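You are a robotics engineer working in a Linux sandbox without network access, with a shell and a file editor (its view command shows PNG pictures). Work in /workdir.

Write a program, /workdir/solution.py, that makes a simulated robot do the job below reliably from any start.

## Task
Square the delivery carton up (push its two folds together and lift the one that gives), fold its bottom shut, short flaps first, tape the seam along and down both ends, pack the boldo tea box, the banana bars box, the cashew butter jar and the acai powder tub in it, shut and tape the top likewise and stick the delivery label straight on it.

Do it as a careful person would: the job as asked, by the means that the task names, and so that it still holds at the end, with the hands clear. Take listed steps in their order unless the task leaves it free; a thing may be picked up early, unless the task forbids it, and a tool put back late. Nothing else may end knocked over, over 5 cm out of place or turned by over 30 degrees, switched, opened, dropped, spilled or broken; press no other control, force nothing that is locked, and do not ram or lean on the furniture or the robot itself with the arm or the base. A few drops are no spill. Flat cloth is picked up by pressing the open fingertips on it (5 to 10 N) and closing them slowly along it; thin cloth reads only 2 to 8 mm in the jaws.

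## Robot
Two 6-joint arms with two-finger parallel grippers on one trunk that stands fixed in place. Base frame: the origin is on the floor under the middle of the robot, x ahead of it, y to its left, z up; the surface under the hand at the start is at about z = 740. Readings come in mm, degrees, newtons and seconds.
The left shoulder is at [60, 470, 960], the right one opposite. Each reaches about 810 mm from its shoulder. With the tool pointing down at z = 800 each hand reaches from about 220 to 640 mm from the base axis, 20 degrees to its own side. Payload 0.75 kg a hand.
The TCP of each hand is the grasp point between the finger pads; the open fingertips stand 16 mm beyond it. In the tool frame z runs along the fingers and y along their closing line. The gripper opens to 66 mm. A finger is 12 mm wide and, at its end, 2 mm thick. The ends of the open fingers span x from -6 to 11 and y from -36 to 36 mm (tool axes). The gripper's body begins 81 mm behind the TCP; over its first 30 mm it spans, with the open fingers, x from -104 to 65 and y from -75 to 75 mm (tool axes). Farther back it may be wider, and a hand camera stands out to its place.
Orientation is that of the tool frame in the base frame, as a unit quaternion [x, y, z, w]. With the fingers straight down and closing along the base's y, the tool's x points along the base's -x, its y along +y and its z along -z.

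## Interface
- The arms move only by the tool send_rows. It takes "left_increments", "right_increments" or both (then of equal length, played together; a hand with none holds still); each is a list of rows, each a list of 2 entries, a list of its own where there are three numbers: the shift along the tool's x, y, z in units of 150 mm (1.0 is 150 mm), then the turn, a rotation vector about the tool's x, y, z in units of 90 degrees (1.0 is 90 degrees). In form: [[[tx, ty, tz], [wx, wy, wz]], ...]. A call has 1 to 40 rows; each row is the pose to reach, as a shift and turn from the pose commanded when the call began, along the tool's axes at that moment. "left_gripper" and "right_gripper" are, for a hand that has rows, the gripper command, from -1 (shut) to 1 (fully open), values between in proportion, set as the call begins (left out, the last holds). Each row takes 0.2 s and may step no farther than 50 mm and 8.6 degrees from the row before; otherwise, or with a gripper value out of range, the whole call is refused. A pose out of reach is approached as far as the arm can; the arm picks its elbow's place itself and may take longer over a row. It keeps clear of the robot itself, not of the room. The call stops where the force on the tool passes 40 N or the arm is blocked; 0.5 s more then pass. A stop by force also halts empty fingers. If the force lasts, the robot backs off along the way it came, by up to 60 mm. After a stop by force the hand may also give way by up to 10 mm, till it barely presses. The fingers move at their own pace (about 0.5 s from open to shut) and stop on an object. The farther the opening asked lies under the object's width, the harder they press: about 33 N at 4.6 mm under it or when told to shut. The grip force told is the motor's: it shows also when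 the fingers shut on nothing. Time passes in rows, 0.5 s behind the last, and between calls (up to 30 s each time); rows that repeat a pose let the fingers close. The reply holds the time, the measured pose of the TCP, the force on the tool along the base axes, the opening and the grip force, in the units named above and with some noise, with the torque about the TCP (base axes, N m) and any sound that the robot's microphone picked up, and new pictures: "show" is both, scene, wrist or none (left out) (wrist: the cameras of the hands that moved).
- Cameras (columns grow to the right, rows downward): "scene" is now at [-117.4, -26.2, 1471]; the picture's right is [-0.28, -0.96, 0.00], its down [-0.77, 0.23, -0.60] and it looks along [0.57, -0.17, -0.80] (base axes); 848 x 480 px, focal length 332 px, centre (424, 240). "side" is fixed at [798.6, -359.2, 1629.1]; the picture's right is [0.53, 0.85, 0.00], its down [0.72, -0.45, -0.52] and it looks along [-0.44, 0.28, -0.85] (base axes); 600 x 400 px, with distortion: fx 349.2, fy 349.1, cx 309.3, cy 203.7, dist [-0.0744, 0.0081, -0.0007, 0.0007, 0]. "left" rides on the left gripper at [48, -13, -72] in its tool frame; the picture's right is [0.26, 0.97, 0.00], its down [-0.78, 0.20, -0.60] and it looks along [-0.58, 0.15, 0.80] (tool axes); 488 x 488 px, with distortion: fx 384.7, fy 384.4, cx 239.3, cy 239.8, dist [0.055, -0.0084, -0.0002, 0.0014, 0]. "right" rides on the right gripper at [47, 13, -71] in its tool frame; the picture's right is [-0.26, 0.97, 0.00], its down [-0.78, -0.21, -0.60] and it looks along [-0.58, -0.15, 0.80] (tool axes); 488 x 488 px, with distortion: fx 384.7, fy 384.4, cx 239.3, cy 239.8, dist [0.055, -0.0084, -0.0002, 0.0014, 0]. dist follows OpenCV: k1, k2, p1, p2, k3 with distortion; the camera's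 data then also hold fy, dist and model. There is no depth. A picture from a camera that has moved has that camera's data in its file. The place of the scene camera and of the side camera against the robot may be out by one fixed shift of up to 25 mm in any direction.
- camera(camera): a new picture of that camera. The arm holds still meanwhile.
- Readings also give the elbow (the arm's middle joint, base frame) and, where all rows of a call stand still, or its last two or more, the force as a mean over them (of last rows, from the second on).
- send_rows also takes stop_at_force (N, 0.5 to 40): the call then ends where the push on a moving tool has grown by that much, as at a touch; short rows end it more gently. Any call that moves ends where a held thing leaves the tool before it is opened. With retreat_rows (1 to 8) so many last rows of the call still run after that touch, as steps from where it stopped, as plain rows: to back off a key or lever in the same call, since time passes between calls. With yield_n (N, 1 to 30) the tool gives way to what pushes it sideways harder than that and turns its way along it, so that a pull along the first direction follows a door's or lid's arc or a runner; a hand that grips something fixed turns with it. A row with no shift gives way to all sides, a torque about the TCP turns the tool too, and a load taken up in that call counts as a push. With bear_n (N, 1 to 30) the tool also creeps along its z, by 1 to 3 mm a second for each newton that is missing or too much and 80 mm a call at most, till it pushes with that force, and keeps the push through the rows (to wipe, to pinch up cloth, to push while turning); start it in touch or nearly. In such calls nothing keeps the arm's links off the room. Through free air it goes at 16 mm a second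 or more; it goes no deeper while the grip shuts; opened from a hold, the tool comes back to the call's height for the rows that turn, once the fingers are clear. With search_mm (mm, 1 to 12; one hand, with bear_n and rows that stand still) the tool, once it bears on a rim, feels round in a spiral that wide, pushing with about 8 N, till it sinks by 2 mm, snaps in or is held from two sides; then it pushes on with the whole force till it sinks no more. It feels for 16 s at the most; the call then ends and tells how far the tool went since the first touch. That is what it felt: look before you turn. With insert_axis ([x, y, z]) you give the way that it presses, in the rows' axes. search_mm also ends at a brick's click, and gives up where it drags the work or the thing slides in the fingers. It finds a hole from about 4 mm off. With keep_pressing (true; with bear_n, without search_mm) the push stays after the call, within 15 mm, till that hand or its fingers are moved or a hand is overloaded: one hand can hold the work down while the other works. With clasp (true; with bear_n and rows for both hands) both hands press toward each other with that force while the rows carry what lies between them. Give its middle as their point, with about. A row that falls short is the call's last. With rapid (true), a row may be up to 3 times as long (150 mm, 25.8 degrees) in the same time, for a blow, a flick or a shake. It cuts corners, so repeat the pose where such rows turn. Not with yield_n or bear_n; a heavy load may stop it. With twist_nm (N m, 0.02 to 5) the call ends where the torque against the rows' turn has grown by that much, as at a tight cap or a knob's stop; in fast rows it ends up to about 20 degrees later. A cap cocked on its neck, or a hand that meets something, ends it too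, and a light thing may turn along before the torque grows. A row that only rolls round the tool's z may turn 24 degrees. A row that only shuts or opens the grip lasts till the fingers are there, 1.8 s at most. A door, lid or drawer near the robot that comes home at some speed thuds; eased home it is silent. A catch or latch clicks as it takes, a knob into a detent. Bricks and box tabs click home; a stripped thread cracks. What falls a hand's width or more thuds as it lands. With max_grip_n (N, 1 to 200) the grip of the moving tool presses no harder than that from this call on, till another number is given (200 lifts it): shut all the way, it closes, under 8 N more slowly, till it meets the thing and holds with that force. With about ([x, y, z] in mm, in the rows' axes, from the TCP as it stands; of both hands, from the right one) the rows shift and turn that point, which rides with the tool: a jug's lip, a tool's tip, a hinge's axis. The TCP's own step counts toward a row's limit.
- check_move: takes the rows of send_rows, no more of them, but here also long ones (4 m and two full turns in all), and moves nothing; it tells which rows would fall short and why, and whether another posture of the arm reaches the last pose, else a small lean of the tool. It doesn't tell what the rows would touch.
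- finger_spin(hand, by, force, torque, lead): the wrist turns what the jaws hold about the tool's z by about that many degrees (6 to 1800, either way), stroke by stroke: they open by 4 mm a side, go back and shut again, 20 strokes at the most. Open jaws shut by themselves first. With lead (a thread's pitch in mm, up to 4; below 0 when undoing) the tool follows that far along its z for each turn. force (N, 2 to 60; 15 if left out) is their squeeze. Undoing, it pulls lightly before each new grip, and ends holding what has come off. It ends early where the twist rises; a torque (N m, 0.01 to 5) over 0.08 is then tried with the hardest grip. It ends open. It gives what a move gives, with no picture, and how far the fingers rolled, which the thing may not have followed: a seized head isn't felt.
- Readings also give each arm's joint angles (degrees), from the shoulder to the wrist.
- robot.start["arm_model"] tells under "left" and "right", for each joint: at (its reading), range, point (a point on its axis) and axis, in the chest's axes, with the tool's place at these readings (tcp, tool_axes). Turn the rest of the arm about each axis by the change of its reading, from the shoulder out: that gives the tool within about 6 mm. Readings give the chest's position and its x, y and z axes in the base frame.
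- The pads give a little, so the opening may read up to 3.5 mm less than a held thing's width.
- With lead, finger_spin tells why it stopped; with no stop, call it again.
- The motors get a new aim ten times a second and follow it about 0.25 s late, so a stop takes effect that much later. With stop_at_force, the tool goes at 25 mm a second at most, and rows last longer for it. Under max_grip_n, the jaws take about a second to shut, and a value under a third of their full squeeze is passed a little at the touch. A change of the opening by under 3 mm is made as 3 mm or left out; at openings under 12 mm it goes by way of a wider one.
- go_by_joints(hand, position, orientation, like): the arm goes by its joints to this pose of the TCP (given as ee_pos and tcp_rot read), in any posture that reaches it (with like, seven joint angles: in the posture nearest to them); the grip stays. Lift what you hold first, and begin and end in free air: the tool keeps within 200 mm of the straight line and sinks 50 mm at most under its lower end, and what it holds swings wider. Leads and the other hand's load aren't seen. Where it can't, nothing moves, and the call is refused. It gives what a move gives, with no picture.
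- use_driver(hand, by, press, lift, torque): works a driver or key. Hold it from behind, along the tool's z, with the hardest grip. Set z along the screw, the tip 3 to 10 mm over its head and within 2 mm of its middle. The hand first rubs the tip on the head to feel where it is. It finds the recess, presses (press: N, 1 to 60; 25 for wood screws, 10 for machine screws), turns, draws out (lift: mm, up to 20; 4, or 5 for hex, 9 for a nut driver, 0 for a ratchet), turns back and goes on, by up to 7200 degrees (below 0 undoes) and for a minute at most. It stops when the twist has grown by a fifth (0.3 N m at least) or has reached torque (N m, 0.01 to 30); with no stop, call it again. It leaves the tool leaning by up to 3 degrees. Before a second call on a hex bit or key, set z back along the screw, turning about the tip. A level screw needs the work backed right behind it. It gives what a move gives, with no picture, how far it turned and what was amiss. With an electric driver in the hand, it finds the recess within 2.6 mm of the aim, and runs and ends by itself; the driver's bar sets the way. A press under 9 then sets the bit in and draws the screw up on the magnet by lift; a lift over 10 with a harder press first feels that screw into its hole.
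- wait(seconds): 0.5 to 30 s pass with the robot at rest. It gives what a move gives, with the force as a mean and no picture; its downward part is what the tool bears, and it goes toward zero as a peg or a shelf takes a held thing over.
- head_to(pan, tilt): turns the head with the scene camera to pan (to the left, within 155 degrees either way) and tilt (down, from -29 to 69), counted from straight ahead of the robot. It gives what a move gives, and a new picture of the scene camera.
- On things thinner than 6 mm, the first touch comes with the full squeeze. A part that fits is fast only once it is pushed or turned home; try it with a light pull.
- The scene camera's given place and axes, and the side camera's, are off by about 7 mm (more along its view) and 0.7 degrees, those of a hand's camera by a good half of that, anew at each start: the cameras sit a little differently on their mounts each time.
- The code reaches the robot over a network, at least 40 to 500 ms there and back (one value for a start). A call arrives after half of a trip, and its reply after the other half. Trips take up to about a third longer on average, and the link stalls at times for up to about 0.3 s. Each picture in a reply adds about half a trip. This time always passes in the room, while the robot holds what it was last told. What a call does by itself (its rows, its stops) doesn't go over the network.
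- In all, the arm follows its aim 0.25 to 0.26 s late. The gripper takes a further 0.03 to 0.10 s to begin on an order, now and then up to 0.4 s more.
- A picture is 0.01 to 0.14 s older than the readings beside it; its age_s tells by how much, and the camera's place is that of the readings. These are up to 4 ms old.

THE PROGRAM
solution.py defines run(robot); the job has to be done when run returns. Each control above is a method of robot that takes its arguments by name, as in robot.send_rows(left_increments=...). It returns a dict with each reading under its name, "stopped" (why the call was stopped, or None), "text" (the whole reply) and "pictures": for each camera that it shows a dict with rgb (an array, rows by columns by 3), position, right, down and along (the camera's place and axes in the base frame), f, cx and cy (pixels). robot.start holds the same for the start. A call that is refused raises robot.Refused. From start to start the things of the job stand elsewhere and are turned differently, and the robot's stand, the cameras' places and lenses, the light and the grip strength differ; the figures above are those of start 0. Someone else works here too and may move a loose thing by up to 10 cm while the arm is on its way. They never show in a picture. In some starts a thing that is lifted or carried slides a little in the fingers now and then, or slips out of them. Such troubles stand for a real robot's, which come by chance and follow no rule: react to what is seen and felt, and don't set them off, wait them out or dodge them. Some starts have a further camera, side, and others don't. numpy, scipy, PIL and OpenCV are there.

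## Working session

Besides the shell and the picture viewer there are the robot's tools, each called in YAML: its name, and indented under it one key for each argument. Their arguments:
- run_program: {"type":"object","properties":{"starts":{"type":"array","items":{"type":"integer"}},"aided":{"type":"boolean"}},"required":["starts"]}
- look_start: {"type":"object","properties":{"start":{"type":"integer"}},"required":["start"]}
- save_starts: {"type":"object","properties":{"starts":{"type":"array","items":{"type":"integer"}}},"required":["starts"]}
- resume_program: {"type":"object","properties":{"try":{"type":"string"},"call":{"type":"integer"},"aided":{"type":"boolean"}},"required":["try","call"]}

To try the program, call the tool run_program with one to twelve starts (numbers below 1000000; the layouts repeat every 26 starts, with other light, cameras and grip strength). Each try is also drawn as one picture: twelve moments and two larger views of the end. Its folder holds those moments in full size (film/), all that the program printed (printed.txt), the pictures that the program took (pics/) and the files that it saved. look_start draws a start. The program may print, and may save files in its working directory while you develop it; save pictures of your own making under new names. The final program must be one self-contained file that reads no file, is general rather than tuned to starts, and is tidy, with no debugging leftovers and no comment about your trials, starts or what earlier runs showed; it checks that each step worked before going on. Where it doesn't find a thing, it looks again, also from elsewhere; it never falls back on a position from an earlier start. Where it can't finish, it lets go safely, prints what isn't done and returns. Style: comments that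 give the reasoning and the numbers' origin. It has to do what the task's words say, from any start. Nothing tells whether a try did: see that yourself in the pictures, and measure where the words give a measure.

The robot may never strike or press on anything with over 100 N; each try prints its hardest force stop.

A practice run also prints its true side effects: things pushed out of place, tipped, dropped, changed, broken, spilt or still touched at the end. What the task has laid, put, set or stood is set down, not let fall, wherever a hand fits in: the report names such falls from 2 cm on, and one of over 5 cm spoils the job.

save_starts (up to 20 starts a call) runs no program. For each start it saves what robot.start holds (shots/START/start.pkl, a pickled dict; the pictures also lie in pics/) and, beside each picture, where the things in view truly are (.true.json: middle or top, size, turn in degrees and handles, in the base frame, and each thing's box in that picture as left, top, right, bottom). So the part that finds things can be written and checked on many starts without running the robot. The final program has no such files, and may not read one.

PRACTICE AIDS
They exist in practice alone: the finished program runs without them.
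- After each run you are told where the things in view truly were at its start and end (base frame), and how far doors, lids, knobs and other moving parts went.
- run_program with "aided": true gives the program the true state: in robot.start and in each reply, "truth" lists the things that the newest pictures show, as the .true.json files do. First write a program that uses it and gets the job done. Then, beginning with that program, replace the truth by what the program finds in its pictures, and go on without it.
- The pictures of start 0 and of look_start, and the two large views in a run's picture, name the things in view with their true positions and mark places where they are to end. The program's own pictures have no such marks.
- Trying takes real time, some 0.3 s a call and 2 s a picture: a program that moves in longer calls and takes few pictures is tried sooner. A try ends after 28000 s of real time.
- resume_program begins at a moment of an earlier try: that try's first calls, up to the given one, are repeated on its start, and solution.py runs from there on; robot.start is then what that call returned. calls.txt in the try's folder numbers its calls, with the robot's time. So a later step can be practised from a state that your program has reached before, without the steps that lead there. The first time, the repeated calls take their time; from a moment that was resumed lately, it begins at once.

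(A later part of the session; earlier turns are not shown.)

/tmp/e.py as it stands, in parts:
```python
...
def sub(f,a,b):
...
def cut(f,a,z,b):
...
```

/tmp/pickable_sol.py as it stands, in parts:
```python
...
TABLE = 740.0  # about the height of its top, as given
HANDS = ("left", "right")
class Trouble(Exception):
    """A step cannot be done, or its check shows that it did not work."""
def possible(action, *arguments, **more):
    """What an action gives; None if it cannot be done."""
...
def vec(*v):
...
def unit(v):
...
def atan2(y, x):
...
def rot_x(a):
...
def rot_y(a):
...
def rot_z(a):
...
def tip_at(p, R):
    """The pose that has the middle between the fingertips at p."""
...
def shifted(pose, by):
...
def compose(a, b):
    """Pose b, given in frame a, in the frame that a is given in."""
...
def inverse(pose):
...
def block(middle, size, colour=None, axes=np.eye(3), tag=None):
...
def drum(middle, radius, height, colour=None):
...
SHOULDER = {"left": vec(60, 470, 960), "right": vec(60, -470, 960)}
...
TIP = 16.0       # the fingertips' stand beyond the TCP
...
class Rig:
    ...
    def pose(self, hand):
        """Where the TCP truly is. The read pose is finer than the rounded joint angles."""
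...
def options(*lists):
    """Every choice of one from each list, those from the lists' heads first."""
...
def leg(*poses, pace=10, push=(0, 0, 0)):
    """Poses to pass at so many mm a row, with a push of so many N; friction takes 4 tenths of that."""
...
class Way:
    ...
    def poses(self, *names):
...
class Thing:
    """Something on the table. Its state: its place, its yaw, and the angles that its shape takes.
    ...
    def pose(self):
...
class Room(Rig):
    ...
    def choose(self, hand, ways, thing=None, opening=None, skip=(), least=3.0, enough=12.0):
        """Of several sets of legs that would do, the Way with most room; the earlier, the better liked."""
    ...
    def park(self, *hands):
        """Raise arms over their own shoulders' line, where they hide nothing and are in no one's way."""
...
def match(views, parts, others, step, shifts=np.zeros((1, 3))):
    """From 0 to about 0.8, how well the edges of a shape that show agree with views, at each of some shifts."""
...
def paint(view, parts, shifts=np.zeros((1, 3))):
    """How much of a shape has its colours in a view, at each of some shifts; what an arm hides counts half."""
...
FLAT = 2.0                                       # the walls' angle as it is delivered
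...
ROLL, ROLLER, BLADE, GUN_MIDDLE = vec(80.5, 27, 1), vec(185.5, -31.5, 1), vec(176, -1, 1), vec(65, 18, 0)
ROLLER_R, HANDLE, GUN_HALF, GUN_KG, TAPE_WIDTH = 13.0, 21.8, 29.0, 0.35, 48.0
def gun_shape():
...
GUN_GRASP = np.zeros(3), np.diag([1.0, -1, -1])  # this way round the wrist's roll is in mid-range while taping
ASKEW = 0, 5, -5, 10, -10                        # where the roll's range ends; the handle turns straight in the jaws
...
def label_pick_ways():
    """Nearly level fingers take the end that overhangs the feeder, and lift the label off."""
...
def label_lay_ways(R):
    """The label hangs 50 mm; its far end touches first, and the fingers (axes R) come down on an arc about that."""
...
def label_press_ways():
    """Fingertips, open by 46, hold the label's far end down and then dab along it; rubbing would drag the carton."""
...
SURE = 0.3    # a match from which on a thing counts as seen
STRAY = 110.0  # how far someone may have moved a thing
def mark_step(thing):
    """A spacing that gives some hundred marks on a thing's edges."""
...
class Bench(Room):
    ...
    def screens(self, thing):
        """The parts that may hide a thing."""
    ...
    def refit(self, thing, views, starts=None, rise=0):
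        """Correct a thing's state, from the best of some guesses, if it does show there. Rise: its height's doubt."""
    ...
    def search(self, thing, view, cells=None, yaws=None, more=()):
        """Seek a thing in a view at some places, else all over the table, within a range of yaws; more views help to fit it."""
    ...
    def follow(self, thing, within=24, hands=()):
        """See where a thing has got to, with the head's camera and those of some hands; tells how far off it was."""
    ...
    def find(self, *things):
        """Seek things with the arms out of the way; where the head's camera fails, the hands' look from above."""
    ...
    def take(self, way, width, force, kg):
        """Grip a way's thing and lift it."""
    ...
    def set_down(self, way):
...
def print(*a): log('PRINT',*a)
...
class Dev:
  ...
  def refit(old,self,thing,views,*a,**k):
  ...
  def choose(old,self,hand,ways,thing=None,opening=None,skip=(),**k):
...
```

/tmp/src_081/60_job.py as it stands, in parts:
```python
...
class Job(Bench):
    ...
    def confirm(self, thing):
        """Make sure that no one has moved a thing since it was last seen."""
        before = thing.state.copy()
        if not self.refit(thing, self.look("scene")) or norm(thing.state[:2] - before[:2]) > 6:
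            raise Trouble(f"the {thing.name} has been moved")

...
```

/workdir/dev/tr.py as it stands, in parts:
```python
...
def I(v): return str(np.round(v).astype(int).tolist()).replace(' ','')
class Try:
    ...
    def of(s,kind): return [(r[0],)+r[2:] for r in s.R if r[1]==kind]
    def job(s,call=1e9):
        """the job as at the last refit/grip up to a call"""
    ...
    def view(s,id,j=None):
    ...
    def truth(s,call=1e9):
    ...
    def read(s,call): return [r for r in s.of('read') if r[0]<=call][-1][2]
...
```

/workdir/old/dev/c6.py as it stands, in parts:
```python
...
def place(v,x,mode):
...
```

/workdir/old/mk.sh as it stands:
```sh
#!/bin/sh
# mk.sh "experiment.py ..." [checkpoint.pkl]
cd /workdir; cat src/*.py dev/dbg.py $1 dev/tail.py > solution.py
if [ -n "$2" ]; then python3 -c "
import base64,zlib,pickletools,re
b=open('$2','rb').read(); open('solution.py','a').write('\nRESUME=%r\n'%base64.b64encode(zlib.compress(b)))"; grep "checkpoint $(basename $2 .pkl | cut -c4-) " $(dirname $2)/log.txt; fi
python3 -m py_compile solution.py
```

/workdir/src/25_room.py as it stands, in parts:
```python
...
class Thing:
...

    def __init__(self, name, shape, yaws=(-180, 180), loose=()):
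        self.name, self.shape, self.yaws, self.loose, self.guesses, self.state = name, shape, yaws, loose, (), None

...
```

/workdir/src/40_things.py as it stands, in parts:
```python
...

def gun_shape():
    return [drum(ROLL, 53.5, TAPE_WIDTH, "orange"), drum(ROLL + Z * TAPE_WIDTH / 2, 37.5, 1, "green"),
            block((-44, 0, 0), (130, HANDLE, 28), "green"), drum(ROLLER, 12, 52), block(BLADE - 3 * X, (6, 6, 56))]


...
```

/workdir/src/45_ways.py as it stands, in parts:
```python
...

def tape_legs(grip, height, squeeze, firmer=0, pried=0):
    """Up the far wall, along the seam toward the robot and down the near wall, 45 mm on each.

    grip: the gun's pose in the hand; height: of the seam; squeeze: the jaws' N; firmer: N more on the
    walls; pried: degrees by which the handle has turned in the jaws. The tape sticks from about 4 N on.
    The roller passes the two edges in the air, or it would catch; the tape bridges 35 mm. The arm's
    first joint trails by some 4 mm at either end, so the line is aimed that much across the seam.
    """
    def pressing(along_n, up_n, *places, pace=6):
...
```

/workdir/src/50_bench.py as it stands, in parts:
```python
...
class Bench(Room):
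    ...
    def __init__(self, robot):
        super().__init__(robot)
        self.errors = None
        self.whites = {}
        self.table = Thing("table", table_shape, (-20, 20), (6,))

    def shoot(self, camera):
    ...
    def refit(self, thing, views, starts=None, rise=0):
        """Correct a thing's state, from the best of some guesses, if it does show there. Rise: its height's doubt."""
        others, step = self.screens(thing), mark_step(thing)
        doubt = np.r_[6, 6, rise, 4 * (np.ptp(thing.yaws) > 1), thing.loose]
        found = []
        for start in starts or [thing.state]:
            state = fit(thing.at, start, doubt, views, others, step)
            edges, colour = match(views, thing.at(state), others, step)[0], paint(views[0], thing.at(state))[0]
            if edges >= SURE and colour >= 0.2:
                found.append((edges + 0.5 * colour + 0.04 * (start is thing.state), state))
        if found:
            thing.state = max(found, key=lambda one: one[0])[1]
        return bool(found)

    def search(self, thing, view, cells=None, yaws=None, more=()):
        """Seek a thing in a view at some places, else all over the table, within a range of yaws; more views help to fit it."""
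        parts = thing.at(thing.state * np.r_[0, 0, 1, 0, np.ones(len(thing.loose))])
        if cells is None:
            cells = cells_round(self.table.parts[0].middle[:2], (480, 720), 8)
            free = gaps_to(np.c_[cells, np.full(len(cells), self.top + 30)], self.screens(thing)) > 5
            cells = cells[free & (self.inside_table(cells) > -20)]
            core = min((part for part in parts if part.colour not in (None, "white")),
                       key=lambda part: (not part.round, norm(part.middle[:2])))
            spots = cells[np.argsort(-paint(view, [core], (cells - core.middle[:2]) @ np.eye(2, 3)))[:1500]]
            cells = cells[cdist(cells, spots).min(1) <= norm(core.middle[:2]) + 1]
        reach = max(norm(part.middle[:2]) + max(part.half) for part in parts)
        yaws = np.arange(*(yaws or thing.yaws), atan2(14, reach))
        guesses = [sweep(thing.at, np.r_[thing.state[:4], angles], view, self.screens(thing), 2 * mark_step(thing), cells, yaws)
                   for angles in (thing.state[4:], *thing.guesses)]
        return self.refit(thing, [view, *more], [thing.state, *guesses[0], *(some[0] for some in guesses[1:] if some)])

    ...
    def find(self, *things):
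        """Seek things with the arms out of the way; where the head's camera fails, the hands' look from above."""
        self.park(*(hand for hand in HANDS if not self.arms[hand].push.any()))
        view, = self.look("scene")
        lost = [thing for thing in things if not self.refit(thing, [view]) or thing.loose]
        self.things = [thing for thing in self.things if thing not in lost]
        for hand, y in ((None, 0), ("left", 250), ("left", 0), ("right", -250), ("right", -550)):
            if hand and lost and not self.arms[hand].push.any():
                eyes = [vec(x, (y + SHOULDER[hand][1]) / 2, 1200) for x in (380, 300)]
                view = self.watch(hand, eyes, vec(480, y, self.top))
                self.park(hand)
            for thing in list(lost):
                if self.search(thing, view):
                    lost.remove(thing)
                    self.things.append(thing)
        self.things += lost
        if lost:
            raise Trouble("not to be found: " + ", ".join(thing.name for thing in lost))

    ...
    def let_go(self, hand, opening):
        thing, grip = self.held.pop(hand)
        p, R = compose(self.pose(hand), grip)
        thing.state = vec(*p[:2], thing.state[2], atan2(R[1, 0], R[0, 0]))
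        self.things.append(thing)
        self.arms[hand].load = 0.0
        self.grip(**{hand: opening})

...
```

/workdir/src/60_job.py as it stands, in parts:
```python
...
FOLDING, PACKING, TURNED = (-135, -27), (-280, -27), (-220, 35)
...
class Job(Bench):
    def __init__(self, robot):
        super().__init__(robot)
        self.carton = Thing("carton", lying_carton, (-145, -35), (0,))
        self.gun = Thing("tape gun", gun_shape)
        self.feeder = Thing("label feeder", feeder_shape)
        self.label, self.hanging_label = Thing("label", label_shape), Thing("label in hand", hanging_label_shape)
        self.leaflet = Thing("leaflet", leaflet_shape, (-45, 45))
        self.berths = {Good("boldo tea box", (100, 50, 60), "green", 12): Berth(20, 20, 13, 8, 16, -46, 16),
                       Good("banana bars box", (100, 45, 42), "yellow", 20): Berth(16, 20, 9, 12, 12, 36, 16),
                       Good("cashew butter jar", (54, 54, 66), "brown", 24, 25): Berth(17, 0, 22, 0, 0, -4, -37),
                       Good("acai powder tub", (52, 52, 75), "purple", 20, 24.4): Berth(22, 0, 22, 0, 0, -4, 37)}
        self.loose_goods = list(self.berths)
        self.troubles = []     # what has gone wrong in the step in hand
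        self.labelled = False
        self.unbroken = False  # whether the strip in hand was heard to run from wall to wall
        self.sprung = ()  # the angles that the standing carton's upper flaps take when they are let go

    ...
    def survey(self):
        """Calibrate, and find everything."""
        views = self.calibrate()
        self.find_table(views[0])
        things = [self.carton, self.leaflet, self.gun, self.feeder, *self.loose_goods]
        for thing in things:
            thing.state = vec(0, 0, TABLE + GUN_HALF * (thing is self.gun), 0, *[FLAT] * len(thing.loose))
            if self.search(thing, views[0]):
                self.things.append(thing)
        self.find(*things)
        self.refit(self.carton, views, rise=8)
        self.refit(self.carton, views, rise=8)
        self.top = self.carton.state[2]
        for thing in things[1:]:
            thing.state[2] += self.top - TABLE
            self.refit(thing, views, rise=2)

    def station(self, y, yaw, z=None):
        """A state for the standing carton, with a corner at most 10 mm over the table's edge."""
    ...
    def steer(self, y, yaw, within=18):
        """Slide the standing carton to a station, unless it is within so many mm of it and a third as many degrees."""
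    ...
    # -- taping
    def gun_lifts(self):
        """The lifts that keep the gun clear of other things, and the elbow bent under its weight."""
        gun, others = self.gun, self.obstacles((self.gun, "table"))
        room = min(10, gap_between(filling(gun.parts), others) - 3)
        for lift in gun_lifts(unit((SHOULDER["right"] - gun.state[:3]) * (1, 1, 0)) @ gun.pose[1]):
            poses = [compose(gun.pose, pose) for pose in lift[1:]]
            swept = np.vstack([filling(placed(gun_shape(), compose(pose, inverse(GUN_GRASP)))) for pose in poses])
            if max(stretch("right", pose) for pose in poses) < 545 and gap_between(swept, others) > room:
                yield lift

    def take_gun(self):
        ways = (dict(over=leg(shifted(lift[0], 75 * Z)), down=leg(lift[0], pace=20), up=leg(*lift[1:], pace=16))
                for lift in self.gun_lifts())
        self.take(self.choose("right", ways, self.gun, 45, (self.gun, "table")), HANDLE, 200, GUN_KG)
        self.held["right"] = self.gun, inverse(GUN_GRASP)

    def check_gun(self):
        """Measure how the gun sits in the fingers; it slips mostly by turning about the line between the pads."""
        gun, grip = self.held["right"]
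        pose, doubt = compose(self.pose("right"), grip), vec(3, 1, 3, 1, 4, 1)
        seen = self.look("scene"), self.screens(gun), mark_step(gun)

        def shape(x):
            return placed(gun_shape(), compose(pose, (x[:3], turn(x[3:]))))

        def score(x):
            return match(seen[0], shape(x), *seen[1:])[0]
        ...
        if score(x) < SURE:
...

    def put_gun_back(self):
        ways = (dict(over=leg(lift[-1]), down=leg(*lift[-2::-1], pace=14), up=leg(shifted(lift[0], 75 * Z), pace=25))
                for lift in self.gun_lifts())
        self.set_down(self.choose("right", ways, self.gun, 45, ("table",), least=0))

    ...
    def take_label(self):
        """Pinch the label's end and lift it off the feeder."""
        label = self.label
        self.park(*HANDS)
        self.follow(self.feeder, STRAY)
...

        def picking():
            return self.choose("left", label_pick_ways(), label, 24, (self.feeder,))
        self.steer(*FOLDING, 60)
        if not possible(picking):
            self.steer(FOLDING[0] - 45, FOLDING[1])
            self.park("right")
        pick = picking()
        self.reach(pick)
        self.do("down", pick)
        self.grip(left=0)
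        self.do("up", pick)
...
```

```bash
cd /workdir/dev; cat > c2.py <<'EOF'
from tr import *
T=Try(22)
for c in (734,735,736,737):
    r=T.read(c)['right']; print(c,I(r['q']),I(r['pose'][0]),np.round(r['pose'][1].T,2).tolist(),r['F'],r['M'],r['o'])
j=T.job(729); print(j.now['right_gripper_force'])
for c,*a in T.of('grip'): 
    j2=T.job(c); print(c,j2.now['right_gripper_force'],j2.now['right_opening'])
EOF
python3 c2.py; grep -n "grip \[" ../runs/085_start*/log.txt | cut -c1-120; T=gun B=330 S=500 python3 two.py 22:735,740
```

```text
734 [-67,51,78,32,116,115] [279,-747,854] [[0.99, -0.13, -0.01], [-0.05, -0.31, -0.95], [0.12, 0.94, -0.31]] [1.2, -2.0, -11.0] [-0.32, 0.32, 0.01] 21.8
735 [-67,51,78,32,116,115] [279,-747,854] [[0.99, -0.13, -0.01], [-0.05, -0.31, -0.95], [0.12, 0.94, -0.31]] [1.2, -2.0, -11.0] [-0.32, 0.32, 0.01] 21.8
736 [-9,11,81,-22,10,89] [609,-677,1207] [[0.35, 0.92, 0.2], [0.21, -0.28, 0.94], [0.91, -0.28, -0.29]] [2.1, -0.5, 1.2] [-0.12, 0.07, -0.04] 0.0
737 [-22,7,80,14,20,87] [609,-677,1207] [[0.35, 0.92, 0.2], [0.21, -0.28, 0.94], [0.91, -0.28, -0.29]] [2.5, -0.3, 1.5] [-0.08, 0.05, -0.02] 0.0
0.0
327 29.0 21.6
../runs/085_start16/log.txt:217:    grip [ 1.  -0.  -0.7] [-0.3  0.1 -0.1]
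../runs/085_start16/log.txt:459:    grip [ 1.1 -0.1 -0.1] [-0.1  0.2  0.1]
../runs/085_start17/log.txt:243:    grip [ 1.  -0.1 -0.2] [-0.3 -0.1 -0.1]
../runs/085_start17/log.txt:485:    grip [ 1.1 -0.  -1.7] [-0.3 -0.2  0.4]
../runs/085_start18/log.txt:157:    grip [0.4 0.1 3. ] [-0.4  1.5  0. ]
../runs/085_start18/log.txt:511:    grip [-0.1 -0.  -1.2] [-0.6  1.1  0. ]
../runs/085_start2/log.txt:168:    grip [0.5 0.  1.8] [-0.1  0.6  0. ]
../runs/085_start2/log.txt:410:    grip [0.4 0.  3.6] [-0.8  1.7 -0.1]
../runs/085_start21/log.txt:167:    grip [ 0.6 -0.  -0.7] [-0.  -0.   0.1]
../runs/085_start21/log.txt:398:    grip [0.3 0.  0.1] [0.3 4.1 0.2]
../runs/085_start22/log.txt:199:    grip [ 1.4 -0.   1. ] [-0.2  0.4  0.1]
../runs/085_start23/log.txt:193:    grip [ 1.  -0.   1.2] [-0.2  0.6  0.1]
../runs/085_start23/log.txt:425:    grip [0.4 0.  2.6] [-0.4  0.8  0. ]
../runs/085_start24/log.txt:169:    grip [1.3 0.1 2.5] [-0.4  1.2  0.4]
../runs/085_start24/log.txt:402:    grip [ 0.9 -0.   1.5] [-0.4  0.5 -0. ]
../runs/085_start25/log.txt:165:    grip [ 0.8 -0.   0.3] [-0.   3.5  0. ]
../runs/085_start25/log.txt:395:    grip [ 2.  -0.1  1.2] [-0.1  1.1  0.2]
../runs/085_start35/log.txt:225:    grip [ 1.2 -0.1  0.6] [-0.3  0.3 -0.2]
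../runs/085_start41/log.txt:180:    grip [-0.8  0.  -0.6] [-0.2  0.   0.2]
../runs/085_start41/log.txt:413:    grip [0.5 0.  1.2] [-0.   0.2  0.1]
../runs/085_start5/log.txt:164:    grip [-0.1  0.   2.5] [ 0.   1.2 -0.2]
```

View /workdir/v/a.png

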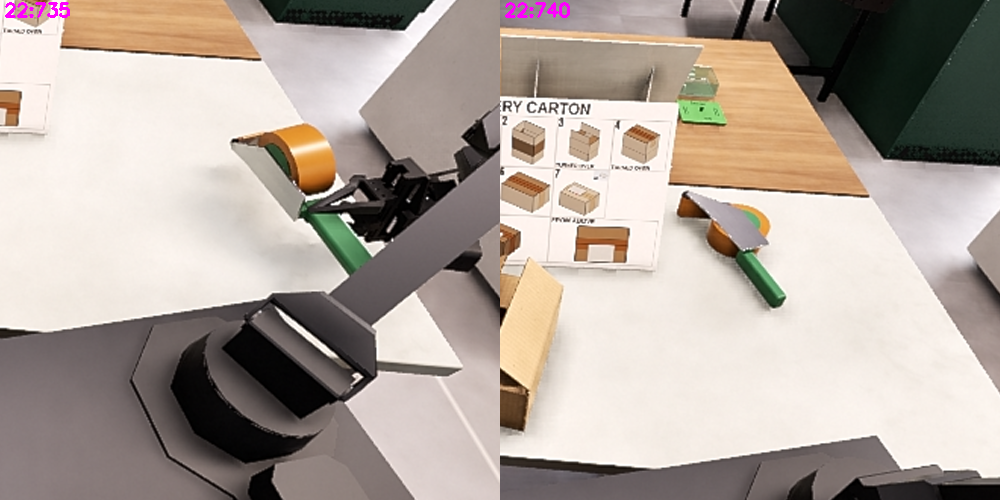

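```bash
cd /workdir; for s in $(seq 0 25); do echo -n "$s: "; grep -B1 "chose R \['behind'" /tmp/dry/$s/log.txt | sed 's/.*gap/gap/' | tr '\n' ' ' | cut -c1-150; echo; done; cd dev; python3 tw.py 085 | tail -30
```

```text
0: 
1: 
2: 
3: 
4: 
5: 
6: 
7: 
8: 
9: 
10: 
11: 
12: 
13: 
14: 
15: 
16: 
17: 
18: 
19: 
20: 
21: 
22: 
23: 
24: 
25: 
```

View /workdir/v/a.png

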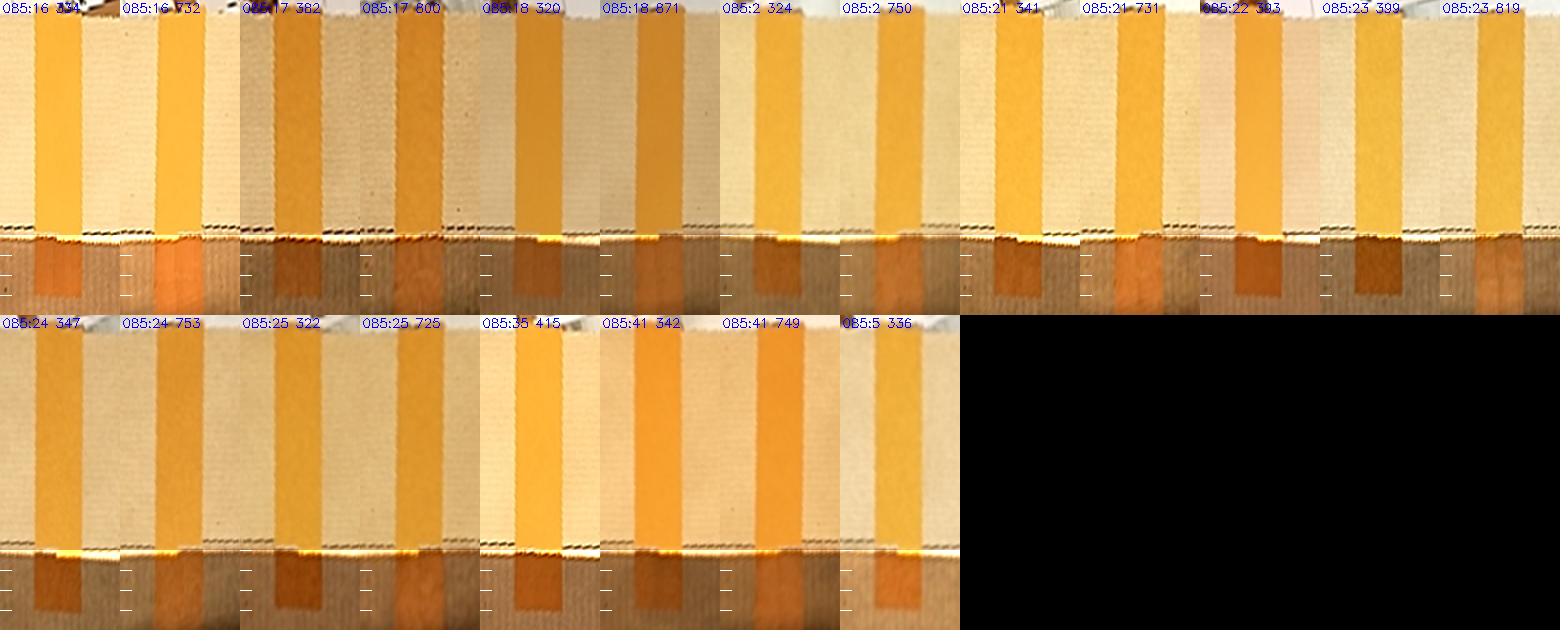

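```bash
cd /workdir; for d in runs/085_*; do echo -n "${d#*start}: "; grep -E "chose R \['(down', 'up|behind)" $d/log.txt | grep -B1 behind | grep -v '^--' | sed 's/.*gap//' | tr '\n' ' ' | cut -c1-150; grep -m1 "see tape gun" $d/log.txt | sed 's/.*\] 0/0/' ; done; ls /tmp/dry | head -3; head -c 600 /tmp/dry/3/log.txt; cat dry.py | head -70; cat dev/stubs.py; cat mk.sh
```

```text
16:  36 [-16,15,114,0,51,139]  50 [9,23,82,-80,-58,76]  35 [-16,16,113,0,51,139]  16 [8,26,93,-72,-60,60] 
0.74 [416,-575,769,24] d[416,-575,0,24]
17:  44 [-22,5,129,0,47,153]  60 [9,23,82,-81,-58,76]  43 [-21,6,127,0,47,153]  46 [8,26,92,-73,-60,61] 
0.69 [343,-585,769,6] d[343,-585,0,6]
18:  42 [-28,6,128,0,46,151]  60 [9,21,85,-79,-56,74]  42 [-27,7,127,0,46,151]  39 [8,26,93,-72,-60,60] 
0.70 [330,-611,769,1] d[330,-611,0,1]
2:  33 [2,52,50,0,78,160]  61 [9,21,87,-78,-57,73]  34 [2,52,50,0,78,154]  40 [7,27,92,-72,-61,60] 
0.66 [621,-444,769,18] d[621,-444,0,18]
21:  33 [-19,21,104,0,55,159]  61 [9,21,85,-79,-56,74]  36 [-19,22,102,0,56,159]  40 [8,26,92,-72,-60,61] 
0.67 [449,-606,769,-3] d[449,-606,0,-3]
22:  40 [-45,6,128,0,46,142]  60 [9,22,84,-80,-58,74]  39 [-44,7,127,0,46,143]  42 [8,26,92,-72,-60,60] 
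0.65 [273,-683,769,-10] d[273,-683,0,-10]
23:  36 [-35,15,116,0,49,136]  60 [9,23,83,-80,-58,75]  35 [-35,15,115,0,50,135]  40 [8,25,94,-71,-60,59] 
0.72 [352,-676,769,8] d[352,-676,0,8]
24:  36 [-12,49,54,0,77,148]  60 [9,22,83,-80,-57,75]  35 [-12,49,53,0,78,148]  41 [7,25,93,-72,-60,60] 
0.73 [607,-591,769,30] d[607,-591,0,30]
25:  32 [-15,20,108,0,52,154]  59 [10,23,83,-79,-57,74]  31 [-14,21,107,0,53,154]  46 [8,25,95,-71,-60,59] 
0.66 [441,-565,769,7] d[441,-565,0,7]
35:  36 [-11,27,95,0,58,154]  60 [10,22,83,-79,-57,75]  35 [-10,27,94,0,59,154]  60 [10,21,85,-78,-55,74] 
0.72 [497,-551,769,15] d[497,-551,0,15]
41:  40 [-17,16,112,0,51,168]  61 [10,20,87,-78,-55,73]  37 [-17,17,112,0,51,162]  40 [8,24,95,-70,-59,59] 
0.62 [418,-575,769,-11] d[418,-575,0,-11]
5:  32 [-23,22,105,0,54,158]  60 [10,22,84,-79,-56,74] 
0.64 [434,-623,769,-5] d[434,-623,0,-5]
0
1
10
== 0 find the things #0 t0 real 0
== 1 square the carton up #1 t3 real 0
    chose L ['down', 'up'] [2] gap 7 [37,35,93,62,41,80]
    chose L ['down', 'up'] [1] gap 28 [66,57,49,-19,115,153]
    chose L ['down', 'up'] [0] gap 29 [54,27,108,-104,-26,77]
    chose L ['down', 'up'] [0] gap 26 [43,37,88,-120,-37,88]
    chose L ['down', 'up'] [0] gap 15 [56,38,91,-65,32,95]
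    chose L ['down', 'up'] [0] gap 15 [61,43,80,-58,38,90]
    chose L ['down', 'up'] [2] gap 15 [54,59,49,-29,32,40]
    chose L ['down', 'up'] [4] gap 35 [18,11,135,-99,-38,51]
    chose L ['down', 'up'] [4] gap 35 [16,5,146,#!/usr/bin/env python3
"""dry.py start..: runs solution.py on an ideal fake robot with perception stubbed; logs in /tmp/dry/N/log.txt"""
import os; os.environ['OMP_NUM_THREADS']=os.environ['OPENBLAS_NUM_THREADS']='1'
import sys,pickle,json,glob,shutil,numpy as np
def one(s):
    G={'__name__':'sol','DRY':True}; exec(compile(open(os.environ.get('SOL','/workdir/solution.py')).read(),'/workdir/solution.py','exec'),G)
    d=f'/tmp/dry/{s}'; shutil.rmtree(d,True); os.makedirs(d); os.chdir(d); L=pickle.load(open(f'/workdir/data/layout{s}.pkl','rb'))
    class Fake:
        class Refused(Exception): pass
        def __init__(self): self.start=pickle.load(open(f'/workdir/shots/{s}/start.pkl','rb')); self.t=0; self.o={h:66 for h in G['HANDS']}
        def __getattr__(self,name):
            def f(**a):
                r=dict(self.start,truth=[],text='',stopped=None); rig=G['RIG'][0]
                self.t+=.8+.2*len(a.get('left_increments') or a.get('right_increments') or [])+a.get('seconds',0)
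                for h in G['HANDS']:
                    q=rig.arms[h].q-rig.arms[h].zero; p,R=G['forward'](h,q)
                    if h+'_gripper' in a:
                        w=[getattr(t,'size',[0,20 if t is rig.gun else 3.5])[1] for t in rig.things if G['gaps_to'](p[None],t.parts)[0]<4]
                        self.o[h]=max([33*(a[h+'_gripper']+1)]+w)
                    r[h+'_opening']=self.o[h]; r[h+'_gripper_force']=22+s%2*11; r[h+'_ee_pos']=p; r[h+'_tcp_rot']=G['Rotation'].from_matrix(R).as_quat(); r[h+'_joint angles']=np.insert(q,2,0)
                r['time_s']=self.t; return r
            return f
    exec(open('/workdir/dev/stubs.py').read(),dict(G,G=G,L=L))
    G['run'](Fake()); T=open('log.txt').read().split('\n'); k=[i for i,l in enumerate(T) if l.startswith('==')][-1]
    return f'{s}: {T[k]} shifts {sum("SHIFT" in l for l in T)} | '+'\n'.join(l for l in T[k:] if l.startswith(('  EXC','  WHY','    {','    [','END','PRINT')))
if __name__=='__main__':
    from multiprocessing import Pool
    S=list(map(int,sys.argv[1:])) or range(26)
    seen=set()
    for r in (Pool(2,maxtasksperchild=1).imap(one,S) if len(S)>1 else map(one,S)):
        L=r.split('\n'); key=L[0].split('|')[1]
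        print(r if key not in seen or 'EXC' not in key else L[0].split('|')[0]+'(same) '+key[-60:],flush=True); seen.add(key)
class V: id=0
def calibrate(self):
    for h in HANDS: self.arms[h].q=self.joints(h); self.arms[h].sent=self.read_pose(h)
    self.park(*HANDS); return [V]
def search(self,thing,view,cells=None,yaws=None,more=()):
    if not thing.state[:2].any(): thing.state=L[thing.name].copy()
    return True
def find_table(self,v): self.table.state=L['table']
Bench.calibrate=calibrate; Bench.search=search; Bench.find_table=find_table
Bench.look=lambda self,*c:[V]*len(c); Bench.refit=lambda *a,**k:True; Bench.scan=lambda *a,**k:None
Job.check_gun=lambda *a:None; Job.strip_shows=lambda *a:True
def sc(self): self.carton.state[4]=88; return True
Job.see_corner=sc
_roll=Job.roll; Job.roll=lambda *a:_roll(*a) or True
Job.break_open=lambda self,l,r:self.do('squeeze start',l,r) or True
_sd=Bench.set_down
def set_down(self,way): t=self.held[way.hand][0]; s=t.state; _sd(self,way); t is self.gun or log('SHIFT',way.hand,t.name,I(s),I(t.state))
Bench.set_down=set_down
G['paint']=lambda *a:[1]
Job.see_strip=lambda *a:None
#!/bin/sh
# [UPTO=n] [SNAP=0] [LIMIT=s] mk.sh [runs/X/ckN.pkl ...] : development build of solution.py
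cd /workdir; cat src/*.py dev/dbg.py $EXTRA > solution.py; echo "UPTO,SNAP,LIMIT=${UPTO:-99},${SNAP:-1},${LIMIT:-6000}" >> solution.py
if [ -n "$1" ]; then python3 -c "
import base64,zlib,pickle,sys
B=[open(f,'rb').read() for f in sys.argv[1:]]; open('solution.py','a').write('RESUME=%r\n'%base64.b64encode(zlib.compress(pickle.dumps(B)))); print('resume at calls',[pickle.loads(b)[1] for b in B])" "$@"; fi
python3 -m py_compile solution.py
```

```bash
cd /workdir; sed -n 296,395p src/45_ways.py; grep -n "^def \|^class \|^[A-Z_, ]* = " src/10_geom.py | cut -c1-170
```

```text
                   away=leg(at(*path[-1]), at(*path[-1], 45)))


def bearing(hand, p):
    """The yaw of the way from a hand's shoulder to a place; leaning that way, the hand reaches farthest."""
    return atan2(*(p[:2] - SHOULDER[hand][:2])[::-1])


def pick_ways(good, hand, lean, depth, ahead=0, rolls=(-90, 90), skews=(0,), cant=0):
    """The fingers close across a good's width, their tips so deep under its top.

    They close level and square to it, or so many degrees askew and canted toward the shoulder.
    """
    away = wrap(bearing(hand, good.state) - good.state[3])
    ends = (0, 180) if abs(away) < 90 else (180, 0)
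    yaws = away + vec(0, 20, -20, 40, -40, 60, -60, 85, -85) if good.round else np.add.outer(skews, ends).ravel()
    for roll, yaw in itertools.product(rolls, yaws):
        toward = rot_z(yaw) @ X
        grasp = tip_at(toward * ahead + Z * (good.size[2] - depth),
                       turn(toward * cant * np.sign(sin(away - yaw))) @ leaning(toward, lean, roll))
        yield dict(over=leg(shifted(grasp, (depth + 35) * Z)), down=leg(grasp, pace=20),
                   up=leg(shifted(grasp, 45 * Z), pace=20))


def shift_picks(good, hand):
    """Sets of ways to pick a good up that is only to be moved.

    Askew or canted, a hand reaches a box that lies far out and crosswise; the box turns straight in the jaws.
    """
    for cant, skews, lean in itertools.product((0, 12, 20), ((0,), (10, -10), (20, -20)), (45, 30, 58, 15)):
        if (cant, *skews) == (0, 0) or not good.round:
            yield pick_ways(good, hand, lean, good.depth, skews=skews, cant=cant)


def put_legs(pose, lift):
    return dict(over=leg(shifted(pose, 35 * Z)), down=leg(shifted(pose, 12 * Z), pose, pace=8),
                up=leg(shifted(pose, lift * Z), pace=25))


# How a good is gripped and where it goes, along and across the seam. The boxes
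# stand across the two ends and the pots between them. The hand's rail is nearly
# as long as the carton, so it stays over the middle: a box goes in tilted, lands
# on its inner edge and rocks flat. Pitch and lean keep the camera off the long flaps.
Berth = namedtuple("Berth", "depth ahead lean pitch tilt along across")


def berth_pose(good, berth):
    """The good's pose in the carton's frame as it is let go, just on the short flaps that are its floor."""
    floor = vec(berth.along, berth.across, BOARD - HIGH)
    if good.round:
        return floor - 2 * Z, rot_z(90 * np.sign(berth.across))
    outward = np.sign(berth.along)
    tilted = rot_x(berth.pitch) @ rot_y(-berth.tilt * outward)
    corner = vec(outward * good.size[1], good.size[0], 0) / 2
    return floor - corner * Y + tilted @ corner, tilted @ rot_z(90)


def berth_legs(good, berth):
    """A box comes down 14 mm short of its berth, so that the rail's end passes inside the short flap's edge."""
    end = compose(berth_pose(good, berth), tip_at(vec(berth.ahead, 0, good.size[2] - berth.depth), leaning(X, berth.lean, -90)))
    short = shifted(end, 0 if good.round else -14 * np.sign(berth.along) * X)
    return dict(over=leg(shifted(short, 198 * Z)), near=leg(shifted(short, 80 * Z), pace=25),
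                down=leg(shifted(short, 5 * Z), shifted(end, 3 * Z), end, pace=10),
                up=leg(shifted(end, 50 * Z), pace=15), away=leg(shifted(short, 180 * Z), pace=35))


LABEL_PINCH = 14.0           # how far the fingers take the label's end
LABEL_PLACE = vec(0, 35, 0)  # as the leaflet has it: in the middle of one flap, its edge on the seam


def label_pick_ways():
    """Nearly level fingers take the end that overhangs the feeder, and lift the label off."""
    for dip, yaw, flip in options((18, 24), (0, -12, 12, -24, -36, -48, -58, -68), (0, 180)):
        pinch = tip_at(X * (LABEL_PINCH - LABEL[0] / 2), rot_y(dip) @ leaning(rot_z(yaw) @ X, 90, flip))
        yield dict(over=leg(shifted(pinch, -35 * X)), down=leg(pinch, pace=12), up=leg(shifted(pinch, 100 * Z)))


def label_lay_ways(R):
    """The label hangs 50 mm; its far end touches first, and the fingers (axes R) come down on an arc about that."""
    free = LABEL[0] - LABEL_PINCH

    def at(z, steeper=0, back=0):
        x = LABEL[0] / 2 - np.sqrt(free ** 2 - min(z, 51) ** 2) - back
        return tip_at(LABEL_PLACE + vec(x, 0, BOARD + z), rot_y(steeper) @ R)
    yield dict(over=leg(at(75)), lay=leg(at(52), at(40), at(28, 2), at(15, 5), at(3, 8), pace=6),
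               peel=leg(at(4, 8, 12), at(10, 8, 35), pace=4), away=leg(at(50, 8, 70), pace=25))


def label_press_ways():
    """Fingertips, open by 46, hold the label's far end down and then dab along it; rubbing would drag the carton."""
    for lean, roll in options((-25, -18, 0, 25), (90, -90)):
        def at(along, up=0):
            return tip_at(LABEL_PLACE + vec(along, 0, BOARD + 2 + up), leaning(X, lean, roll))
        dabs = np.linspace(48, -46, 6)
        legs = dict(over=leg(at(dabs[0], 35)), press=leg(at(dabs[0]), push=-20 * Z))
        for k, (last, along) in enumerate(zip(dabs, dabs[1:])):
            legs.update({f"hop{k}": leg(at(last, 12), at(along, 12)), f"dab{k}": leg(at(along), pace=6, push=-16 * Z)})
        yield dict(legs, away=leg(at(dabs[-1], 40), pace=20))


14:X, Y, Z = np.eye(3)
15:TABLE = 740.0  # about the height of its top, as given
16:HANDS = ("left", "right")
19:class Trouble(Exception):
23:def possible(action, *arguments, **more):
31:def vec(*v):
35:def norm(v):
39:def unit(v):
43:def sin(a):
47:def cos(a):
51:def atan2(y, x):
55:def acos(c):
59:def wrap(a, period=360):
63:def rot_x(a):
68:def rot_y(a):
73:def rot_z(a):
78:def turn(v):
83:def turn_of(R):
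88:def tool(z, y):
95:def leaning(toward, lean, roll=0):
103:def tip_at(p, R):
108:def shifted(pose, by):
112:def compose(a, b):
117:def inverse(pose):
121:def between(a, b, t):
129:def block(middle, size, colour=None, axes=np.eye(3), tag=None):
133:def drum(middle, radius, height, colour=None):
137:def placed(parts, pose):
141:def stacked(parts):
146:def gaps_to(points, parts):
156:def filling(parts):
169:def gap_between(spheres, parts):
176:SHOULDER = {"left": vec(60, 470, 960), "right": vec(60, -470, 960)}
177:SENSE = {"left": vec(-1, 1, 1, -1, 1, -1), "right": np.ones(6)}
178:ELBOW, FOREARM, HAND = vec(60, 0, 300), 300.0, 199.7
179:LOWEST = vec(-175, -104, 2, -175, -105, -175) + 3
180:HIGHEST = vec(175, 70, 178, 175, 126, 175) - 3
181:BENT = 8.0       # rows fall short where the wrist is straighter than this
182:STRETCH = 580.0  # shoulder to wrist at most; nearer the straight arm's 606, friction reads as 40 N
183:TIP = 16.0       # the fingertips' stand beyond the TCP
186:def chain(hand, q):
202:def forward(hand, q):
206:def stretch(hand, pose):
211:def posture(hand, pose, bend=1):
223:    M = (rot_z(waist) @ rot_y(lift + elbow - 90)).T @ R @ rot_y(-90)
230:def weight_torques(hand, q, load):
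```

```bash
cd /workdir
cd dev; cat e.py; python3 - <<'EOF'
from e import *
sub(B,"""            if edges >= SURE and colour >= 0.2:
                found.append((edges + 0.5 * colour + 0.04 * (start is thing.state), state))""",
"""            stayed = start is thing.state  # then plain edges will do, for an arm's shadow changes the colours
            if edges >= SURE and colour >= 0.2 or stayed and edges >= 1.5 * SURE:
                found.append((edges + 0.5 * colour + 0.04 * stayed, state))""")
sub(B,"""        self.whites = {}
""","""        self.whites = {}
        self.hidden = set()  # the things that did not show under the hand, but did once it had drawn back
""")
sub(B,'''        """Make sure that no one has moved a thing since it was last seen."""
        if self.follow(thing, STRAY, hands) > 12:
            raise Trouble(f"the {thing.name} has been moved")
''','''        """Make sure that no one has moved a thing since it was last seen, unless the hand has proved to hide it."""
        off = possible(self.follow, thing, STRAY, hands)
        if off is None and thing not in self.hidden:
            self.hidden.add(thing)
            raise Trouble(f"the {thing.name} does not show")
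        self.hidden.discard(thing)
        if off and off > 12:
            raise Trouble(f"the {thing.name} has been moved")
''')
sub(B,"""        self.things += lost
""","""        self.things += lost
        self.hidden -= set(lost)
""")
sub(B,"for angles in (thing.state[4:], *thing.guesses)]","for angles in dict.fromkeys([tuple(thing.state[4:]), *thing.guesses])]")
sub(B,"thing.state = vec(*p[:2], thing.state[2], atan2(R[1, 0], R[0, 0]))","thing.state = np.r_[p[:2], thing.state[2], atan2(R[1, 0], R[0, 0]), thing.state[4:]]")
sub(T,'''def gun_shape():
    return [drum(ROLL, 53.5, TAPE_WIDTH, "orange"), drum(ROLL + Z * TAPE_WIDTH / 2, 37.5, 1, "green"),
            block((-44, 0, 0), (130, HANDLE, 28), "green"), drum(ROLLER, 12, 52), block(BLADE - 3 * X, (6, 6, 56))]
''','''def gun_shape(over=0):
    """Over: 180 where it lies wrong side up."""
    roll, roller, blade = (rot_x(over) @ part for part in (ROLL, ROLLER, BLADE))
    return [drum(roll, 53.5, TAPE_WIDTH, "orange"), drum(roll + Z * TAPE_WIDTH / 2, 37.5, 1, "green"),
            block((-44, 0, 0), (130, HANDLE, 28), "green"), drum(roller, 12, 52), block(blade - 3 * X, (6, 6, 56))]
''')
sub(W,'''def tape_legs(''','''GUN_TAIL = vec(-75, 0, -4)  # held lightly here, the gun pivots between the fingertips and hangs nose down
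GUN_HANGING = TIP * Z - rot_y(-90) @ GUN_TAIL, rot_y(-90)


def hoist_ways(over, home):
    """Up till the gun's nose is clear of the table; over: how it lies; home: the way toward the shoulder."""
    for cant, yaw, slide, lean in options((0, 12, 22), ASKEW, (0, 100, 200), (0, 25, -25, 50, -50)):
        R = rot_z(over + yaw) @ rot_y(180)
        grasp = tip_at(GUN_TAIL, rot_x(-cant * np.sign(home[1])) @ R @ rot_y(lean))
        yield dict(over=leg(shifted(grasp, 70 * Z)), down=leg(grasp, pace=20),
                   up=leg(tip_at(GUN_TAIL + slide * home + 280 * Z, R), pace=14))


def lower_ways(state):
    """The hanging gun lands on its nose, is laid over on an arc about that, and slid on into a state."""
    nose = ROLLER + ROLLER_R * X - GUN_HALF * Z
    for short, yaw in options((0, 60, 120, 180, 240, 300), (0, -20, 20)):
        def at(tilt, up=0, back=short):
            tail = nose + rot_y(tilt) @ (GUN_TAIL - nose) + vec(-back, 0, up)
            return compose((state[:3], rot_z(state[3] + yaw)), tip_at(tail, rot_y(180)))
        yield dict(over=leg(at(90, 30)), down=leg(*map(at, range(90, -1, -10)), at(0, 0, 0), pace=12),
                   up=leg(at(0, 70, 0), pace=25))


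def tape_legs(''')
sub(J,'''Thing("tape gun", gun_shape)
''','''Thing("tape gun", gun_shape, loose=(0,), guesses=[(0,), (180,)])
        self.gun_place = None  # its state as it was first found
''')
sub(R,'''loose=()):
        self.name, self.shape, self.yaws, self.loose, self.guesses, self.state = name, shape, yaws, loose, (), None''','''loose=(), guesses=()):
        self.name, self.shape, self.yaws, self.loose, self.guesses, self.state = name, shape, yaws, loose, guesses, None''')
sub(J,'''            thing.state = vec(0, 0, TABLE + GUN_HALF * (thing is self.gun), 0, *[FLAT] * len(thing.loose))
''','''            angles = {self.carton: [FLAT], self.gun: [0]}.get(thing, [])
            thing.state = vec(0, 0, TABLE + GUN_HALF * (thing is self.gun), 0, *angles)
''')
sub(J,'''            self.refit(thing, views, rise=2)
''','''            self.refit(thing, views, rise=2)
        self.gun_place = self.gun.state
''')
cut(J,'''    def take_gun(self):''','''    def check_gun''','''    def gun_pick(self):
        ways = (dict(over=leg(shifted(lift[0], 75 * Z)), down=leg(lift[0], pace=20), up=leg(*lift[1:], pace=16))
                for lift in self.gun_lifts() if not self.gun.state[4])
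        return self.choose("right", ways, self.gun, 45, (self.gun, "table"))

    def right_gun(self):
        """A gun that has fallen wrong side up or awry is hoisted by its tail and laid down in its place."""
        gun = self.gun
        self.take(self.choose("right", hoist_ways(gun.state[4], self.gun_home()), gun, 45, (gun,)), HANDLE, 10, GUN_KG)
        self.held["right"] = gun, GUN_HANGING
        self.put_gun_back()
        self.find(gun)

    def take_gun(self):
        if not possible(self.gun_pick):
            self.right_gun()
        self.take(self.gun_pick(), HANDLE, 200, GUN_KG)
        self.held["right"] = self.gun, inverse(GUN_GRASP)

''')
sub(J,'''    def gun_lifts(self):
''','''    def gun_home(self):
        """The way toward the right shoulder, in the lying gun's axes."""
        return unit((SHOULDER["right"] - self.gun.state[:3]) * (1, 1, 0)) @ self.gun.pose[1]

    def gun_lifts(self):
''')
sub(J,'''gun_lifts(unit((SHOULDER["right"] - gun.state[:3]) * (1, 1, 0)) @ gun.pose[1])''','gun_lifts(self.gun_home())')
sub(J,'''    def put_gun_back(self):
''','''    def put_gun_back(self):
        if self.held["right"][1] is GUN_HANGING:
            return self.set_down(self.choose("right", lower_ways(self.gun_place), None, 45, ("table",), least=0))
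''')
sub(J,'''        def picking():
            return self.choose("left", label_pick_ways(), label, 24, (self.feeder,))
        self.steer(*FOLDING, 60)
        if not possible(picking):
            self.steer(FOLDING[0] - 45, FOLDING[1])
            self.park("right")
''','''        def picking():
            way = self.choose("left", label_pick_ways(), label, 24, (self.feeder,))
            self.choose("left", label_lay_ways(way.legs["down"].poses[0][1]), carton, 0, (carton,))
            self.choose("right", label_press_ways(), carton, 46, (carton, "left"))
            return way
        for aside in (0, 45):
            if not possible(picking):
                self.steer(FOLDING[0] - aside, FOLDING[1])
''')
sub(J,'''        label = self.label
        self.park(*HANDS)''','''        label, carton = self.label, self.carton
        self.park(*HANDS)''')
EOF
grep -n "def take_gun" -A8 ../src/60_job.py; cat pv.py | head -20
```

```text
import sys; sys.path.insert(0,'/workdir/dev')
def sub(f,a,b):
    f='/workdir/src/'+f; s=open(f).read(); assert s.count(a)==1,(f,a,s.count(a)); open(f,'w').write(s.replace(a,b))
def cut(f,a,z,b):
    f='/workdir/src/'+f; s=open(f).read(); assert s.count(a)==1,(f,a,s.count(a)); i=s.index(a); k=s.index(z,i); open(f,'w').write(s[:i]+b+s[k:])
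W,J,B,R,G,S,F,T='45_ways.py','60_job.py','50_bench.py','25_room.py','20_rig.py','30_sight.py','35_fit.py','40_things.py'
419:    def take_gun(self):
420-        if not possible(self.gun_pick):
421-            self.right_gun()
422-        self.take(self.gun_pick(), HANDLE, 200, GUN_KG)
423-        self.held["right"] = self.gun, inverse(GUN_GRASP)
424-
425-    def check_gun(self):
426-        """Measure how the gun sits in the fingers; it slips mostly by turning about the line between the pads."""
427-        gun, grip = self.held["right"]
import glob,pickle,time,sys,json,os
for f in sorted(glob.glob('/workdir/src/*.py')): exec(compile(open(f).read(),f,'exec'))
np.set_printoptions(precision=1,suppress=True,linewidth=170)
from vis import grid
def tour(d):
    E=pickle.load(open(d+'/err.pkl','rb')); V=[]; T={}
    for n,c,q,t in pickle.load(open(d+'/tour.pkl','rb')):
        c['rgb']=cv2.imdecode(c['rgb'],1); V.append(View(n,c,q).correct(E)); T.update({k['name']:k for k in t})
    return V,T
def crop(v,P,size=300,marks=(),pad=12):
    uv=v.project(np.array(P)); c=(uv.min(0)+uv.max(0))/2; k=size/(np.ptp(uv,axis=0).max()+pad*2); M=np.array([[k,0,size/2-k*c[0]],[0,k,size/2-k*c[1]]])
    a=cv2.warpAffine(np.ascontiguousarray(v.rgb[:,:,::-1]),M,(size,size),flags=cv2.INTER_CUBIC)
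    for p in uv: cv2.circle(a,tuple(np.int32((M@[*p,1])*16)),14,(255,0,255),-1,cv2.LINE_AA,4)
    return a
def overlay(v,partsets,k=1,box=None,others=()):
    a=cv2.resize(np.ascontiguousarray(v.rgb[:,:,::-1]),None,fx=k,fy=k,interpolation=cv2.INTER_CUBIC); allp=[]
    for parts,c in zip(partsets,[(255,0,255),(0,200,0),(255,128,0),(0,0,255)]*9):
        P=seen_marks(v,parts,list(others),max(3,max(max(p.half) for p in parts)/25))[2]
        if len(P): allp.append(v.project(P))
        for p in v.project(P): cv2.circle(a,tuple(np.int32(((p+.5)*k-.5)*16)),10,c,-1,cv2.LINE_AA,4)
```

```bash
cd /workdir/dev; cat > c3.py <<'EOF'
from tr import *
ims=[]
for n,cs in ((22,(725,740,774,808,869,936)),(5,(498,)),(35,(509,))):
  T=Try(n)
  for c in cs:
    c=max(r[0] for r in T.of('view') if r[0]<=c and r[1]=='scene')
    j=T.job(c); g=j.gun; g.loose=(0,); g.guesses=[(0,),(180,)]; g.state=np.r_[g.state[:4],0]; v=T.view(c,j); t=time.time()
    j.things=[x for x in j.things if x is not g]
    ok=j.search(g,v); tr=next(x for k,x in T.truth(c+12).items() if k.endswith('gun'))
    print(n,c,ok,I(g.state),I(g.state[:3]+g.pose[1]@rot_x(g.state[4])@vec(45,18,0)),'true',I(tr['centre']),round(tr['yaw']),round(tr['tilt']),'%.2f %.2f'%(match([v],g.parts,j.screens(g),mark_step(g))[0],paint(v,g.parts)[0]),'%.1fs'%(time.time()-t))
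EOF
python3 c3.py; cd ..; W=200 ./lg 35 "== 4 " 16; cd dev; T=carton UP=80 B=260 S=450 python3 pics.py 35:332
```

```text
22 725 True [284,-688,768,-7,0] [331,-676,768] true [327,-748,871] -6 72 0.72 0.61 4.7s
22 740 True [590,-656,768,3,180] [636,-672,768] true [327,-748,871] -6 72 0.34 0.25 5.6s
22 774 False [609,-677,768,69,0] [608,-628,768] true [621,-637,767] -1 174 0.03 0.02 4.6s
22 808 False [609,-677,768,69,0] [608,-628,768] true [621,-637,767] -1 174 0.04 0.02 4.7s
22 869 False [472,-562,768,171,0] [425,-573,768] true [601,-550,768] -12 174 -0.02 0.01 4.7s
22 936 True [554,-482,768,-22,180] [589,-515,768] true [600,-514,767] -23 175 0.40 0.28 4.5s
5 498 True [443,-625,764,0,0] [488,-607,764] true [493,-608,769] 0 0 0.68 0.59 6.0s
35 509 True [500,-550,769,16,0] [538,-520,769] true [541,-515,769] 17 0 0.64 0.72 5.6s
--- /workdir/runs/085_start35
== 4 tape the bottom #285 t452 real 771
    see carton [289, 290] 0.44 [430,-130,917,-25,86,51,89,49,0] d[-1,0,0,0,-2,-1,1,-3,0]
  #291 t460 over L m[-1,-2,2] F[16,-14,1] o66 
  #294 t462 near L m[-1,-1,1] F[1,-1,4] o66 
  #296 t464 press L m[1,3,-3] F[3,-3,22] o66 C[466,-56,866] y155 t90 W88 B:90,90,90,90 
    see carton [297] 0.55 [431,-130,917,-25,90,90,90,91,0] d[1,0,0,0,0,0,0,1,0]
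    see tape gun [298] 0.72 [496,-551,769,16] d[0,0,0,0]
    see tape gun [300, 301] 0.65 [496,-551,769,16] d[0,0,0,0]
  #302 t471 over R m[-1,-1,0] F[-1,1,1] o45 
  #305 t473 down R m[-2,1,0] F[2,0,4] o45 C[466,-56,866] y155 t90 W88 B:90,90,90,90 
  #308 t480 up R m[-1,-1,0] F[2,0,-12] o22 C[466,-56,866] y155 t90 W88 B:90,90,90,90 
  EXC Trouble: the tape gun has slipped in the fingers < check_gun:2166 < check_gun:2472 < tape:2255 < go:2542
  RECOVER
  #320 t515 down R m[3,-1,9] F[-10,4,12] o22 C[464,-53,866] y154 t90 W88 B:88,88,52,52 
  #323 t518 up R m[1,0,1] F[1,0,-6] o45 C[464,-53,866] y154 t90 W88 B:88,88,52,52 
    see leaflet [325] 0.53 [725,-152,741,-6] d[-1,1,0,0]
```

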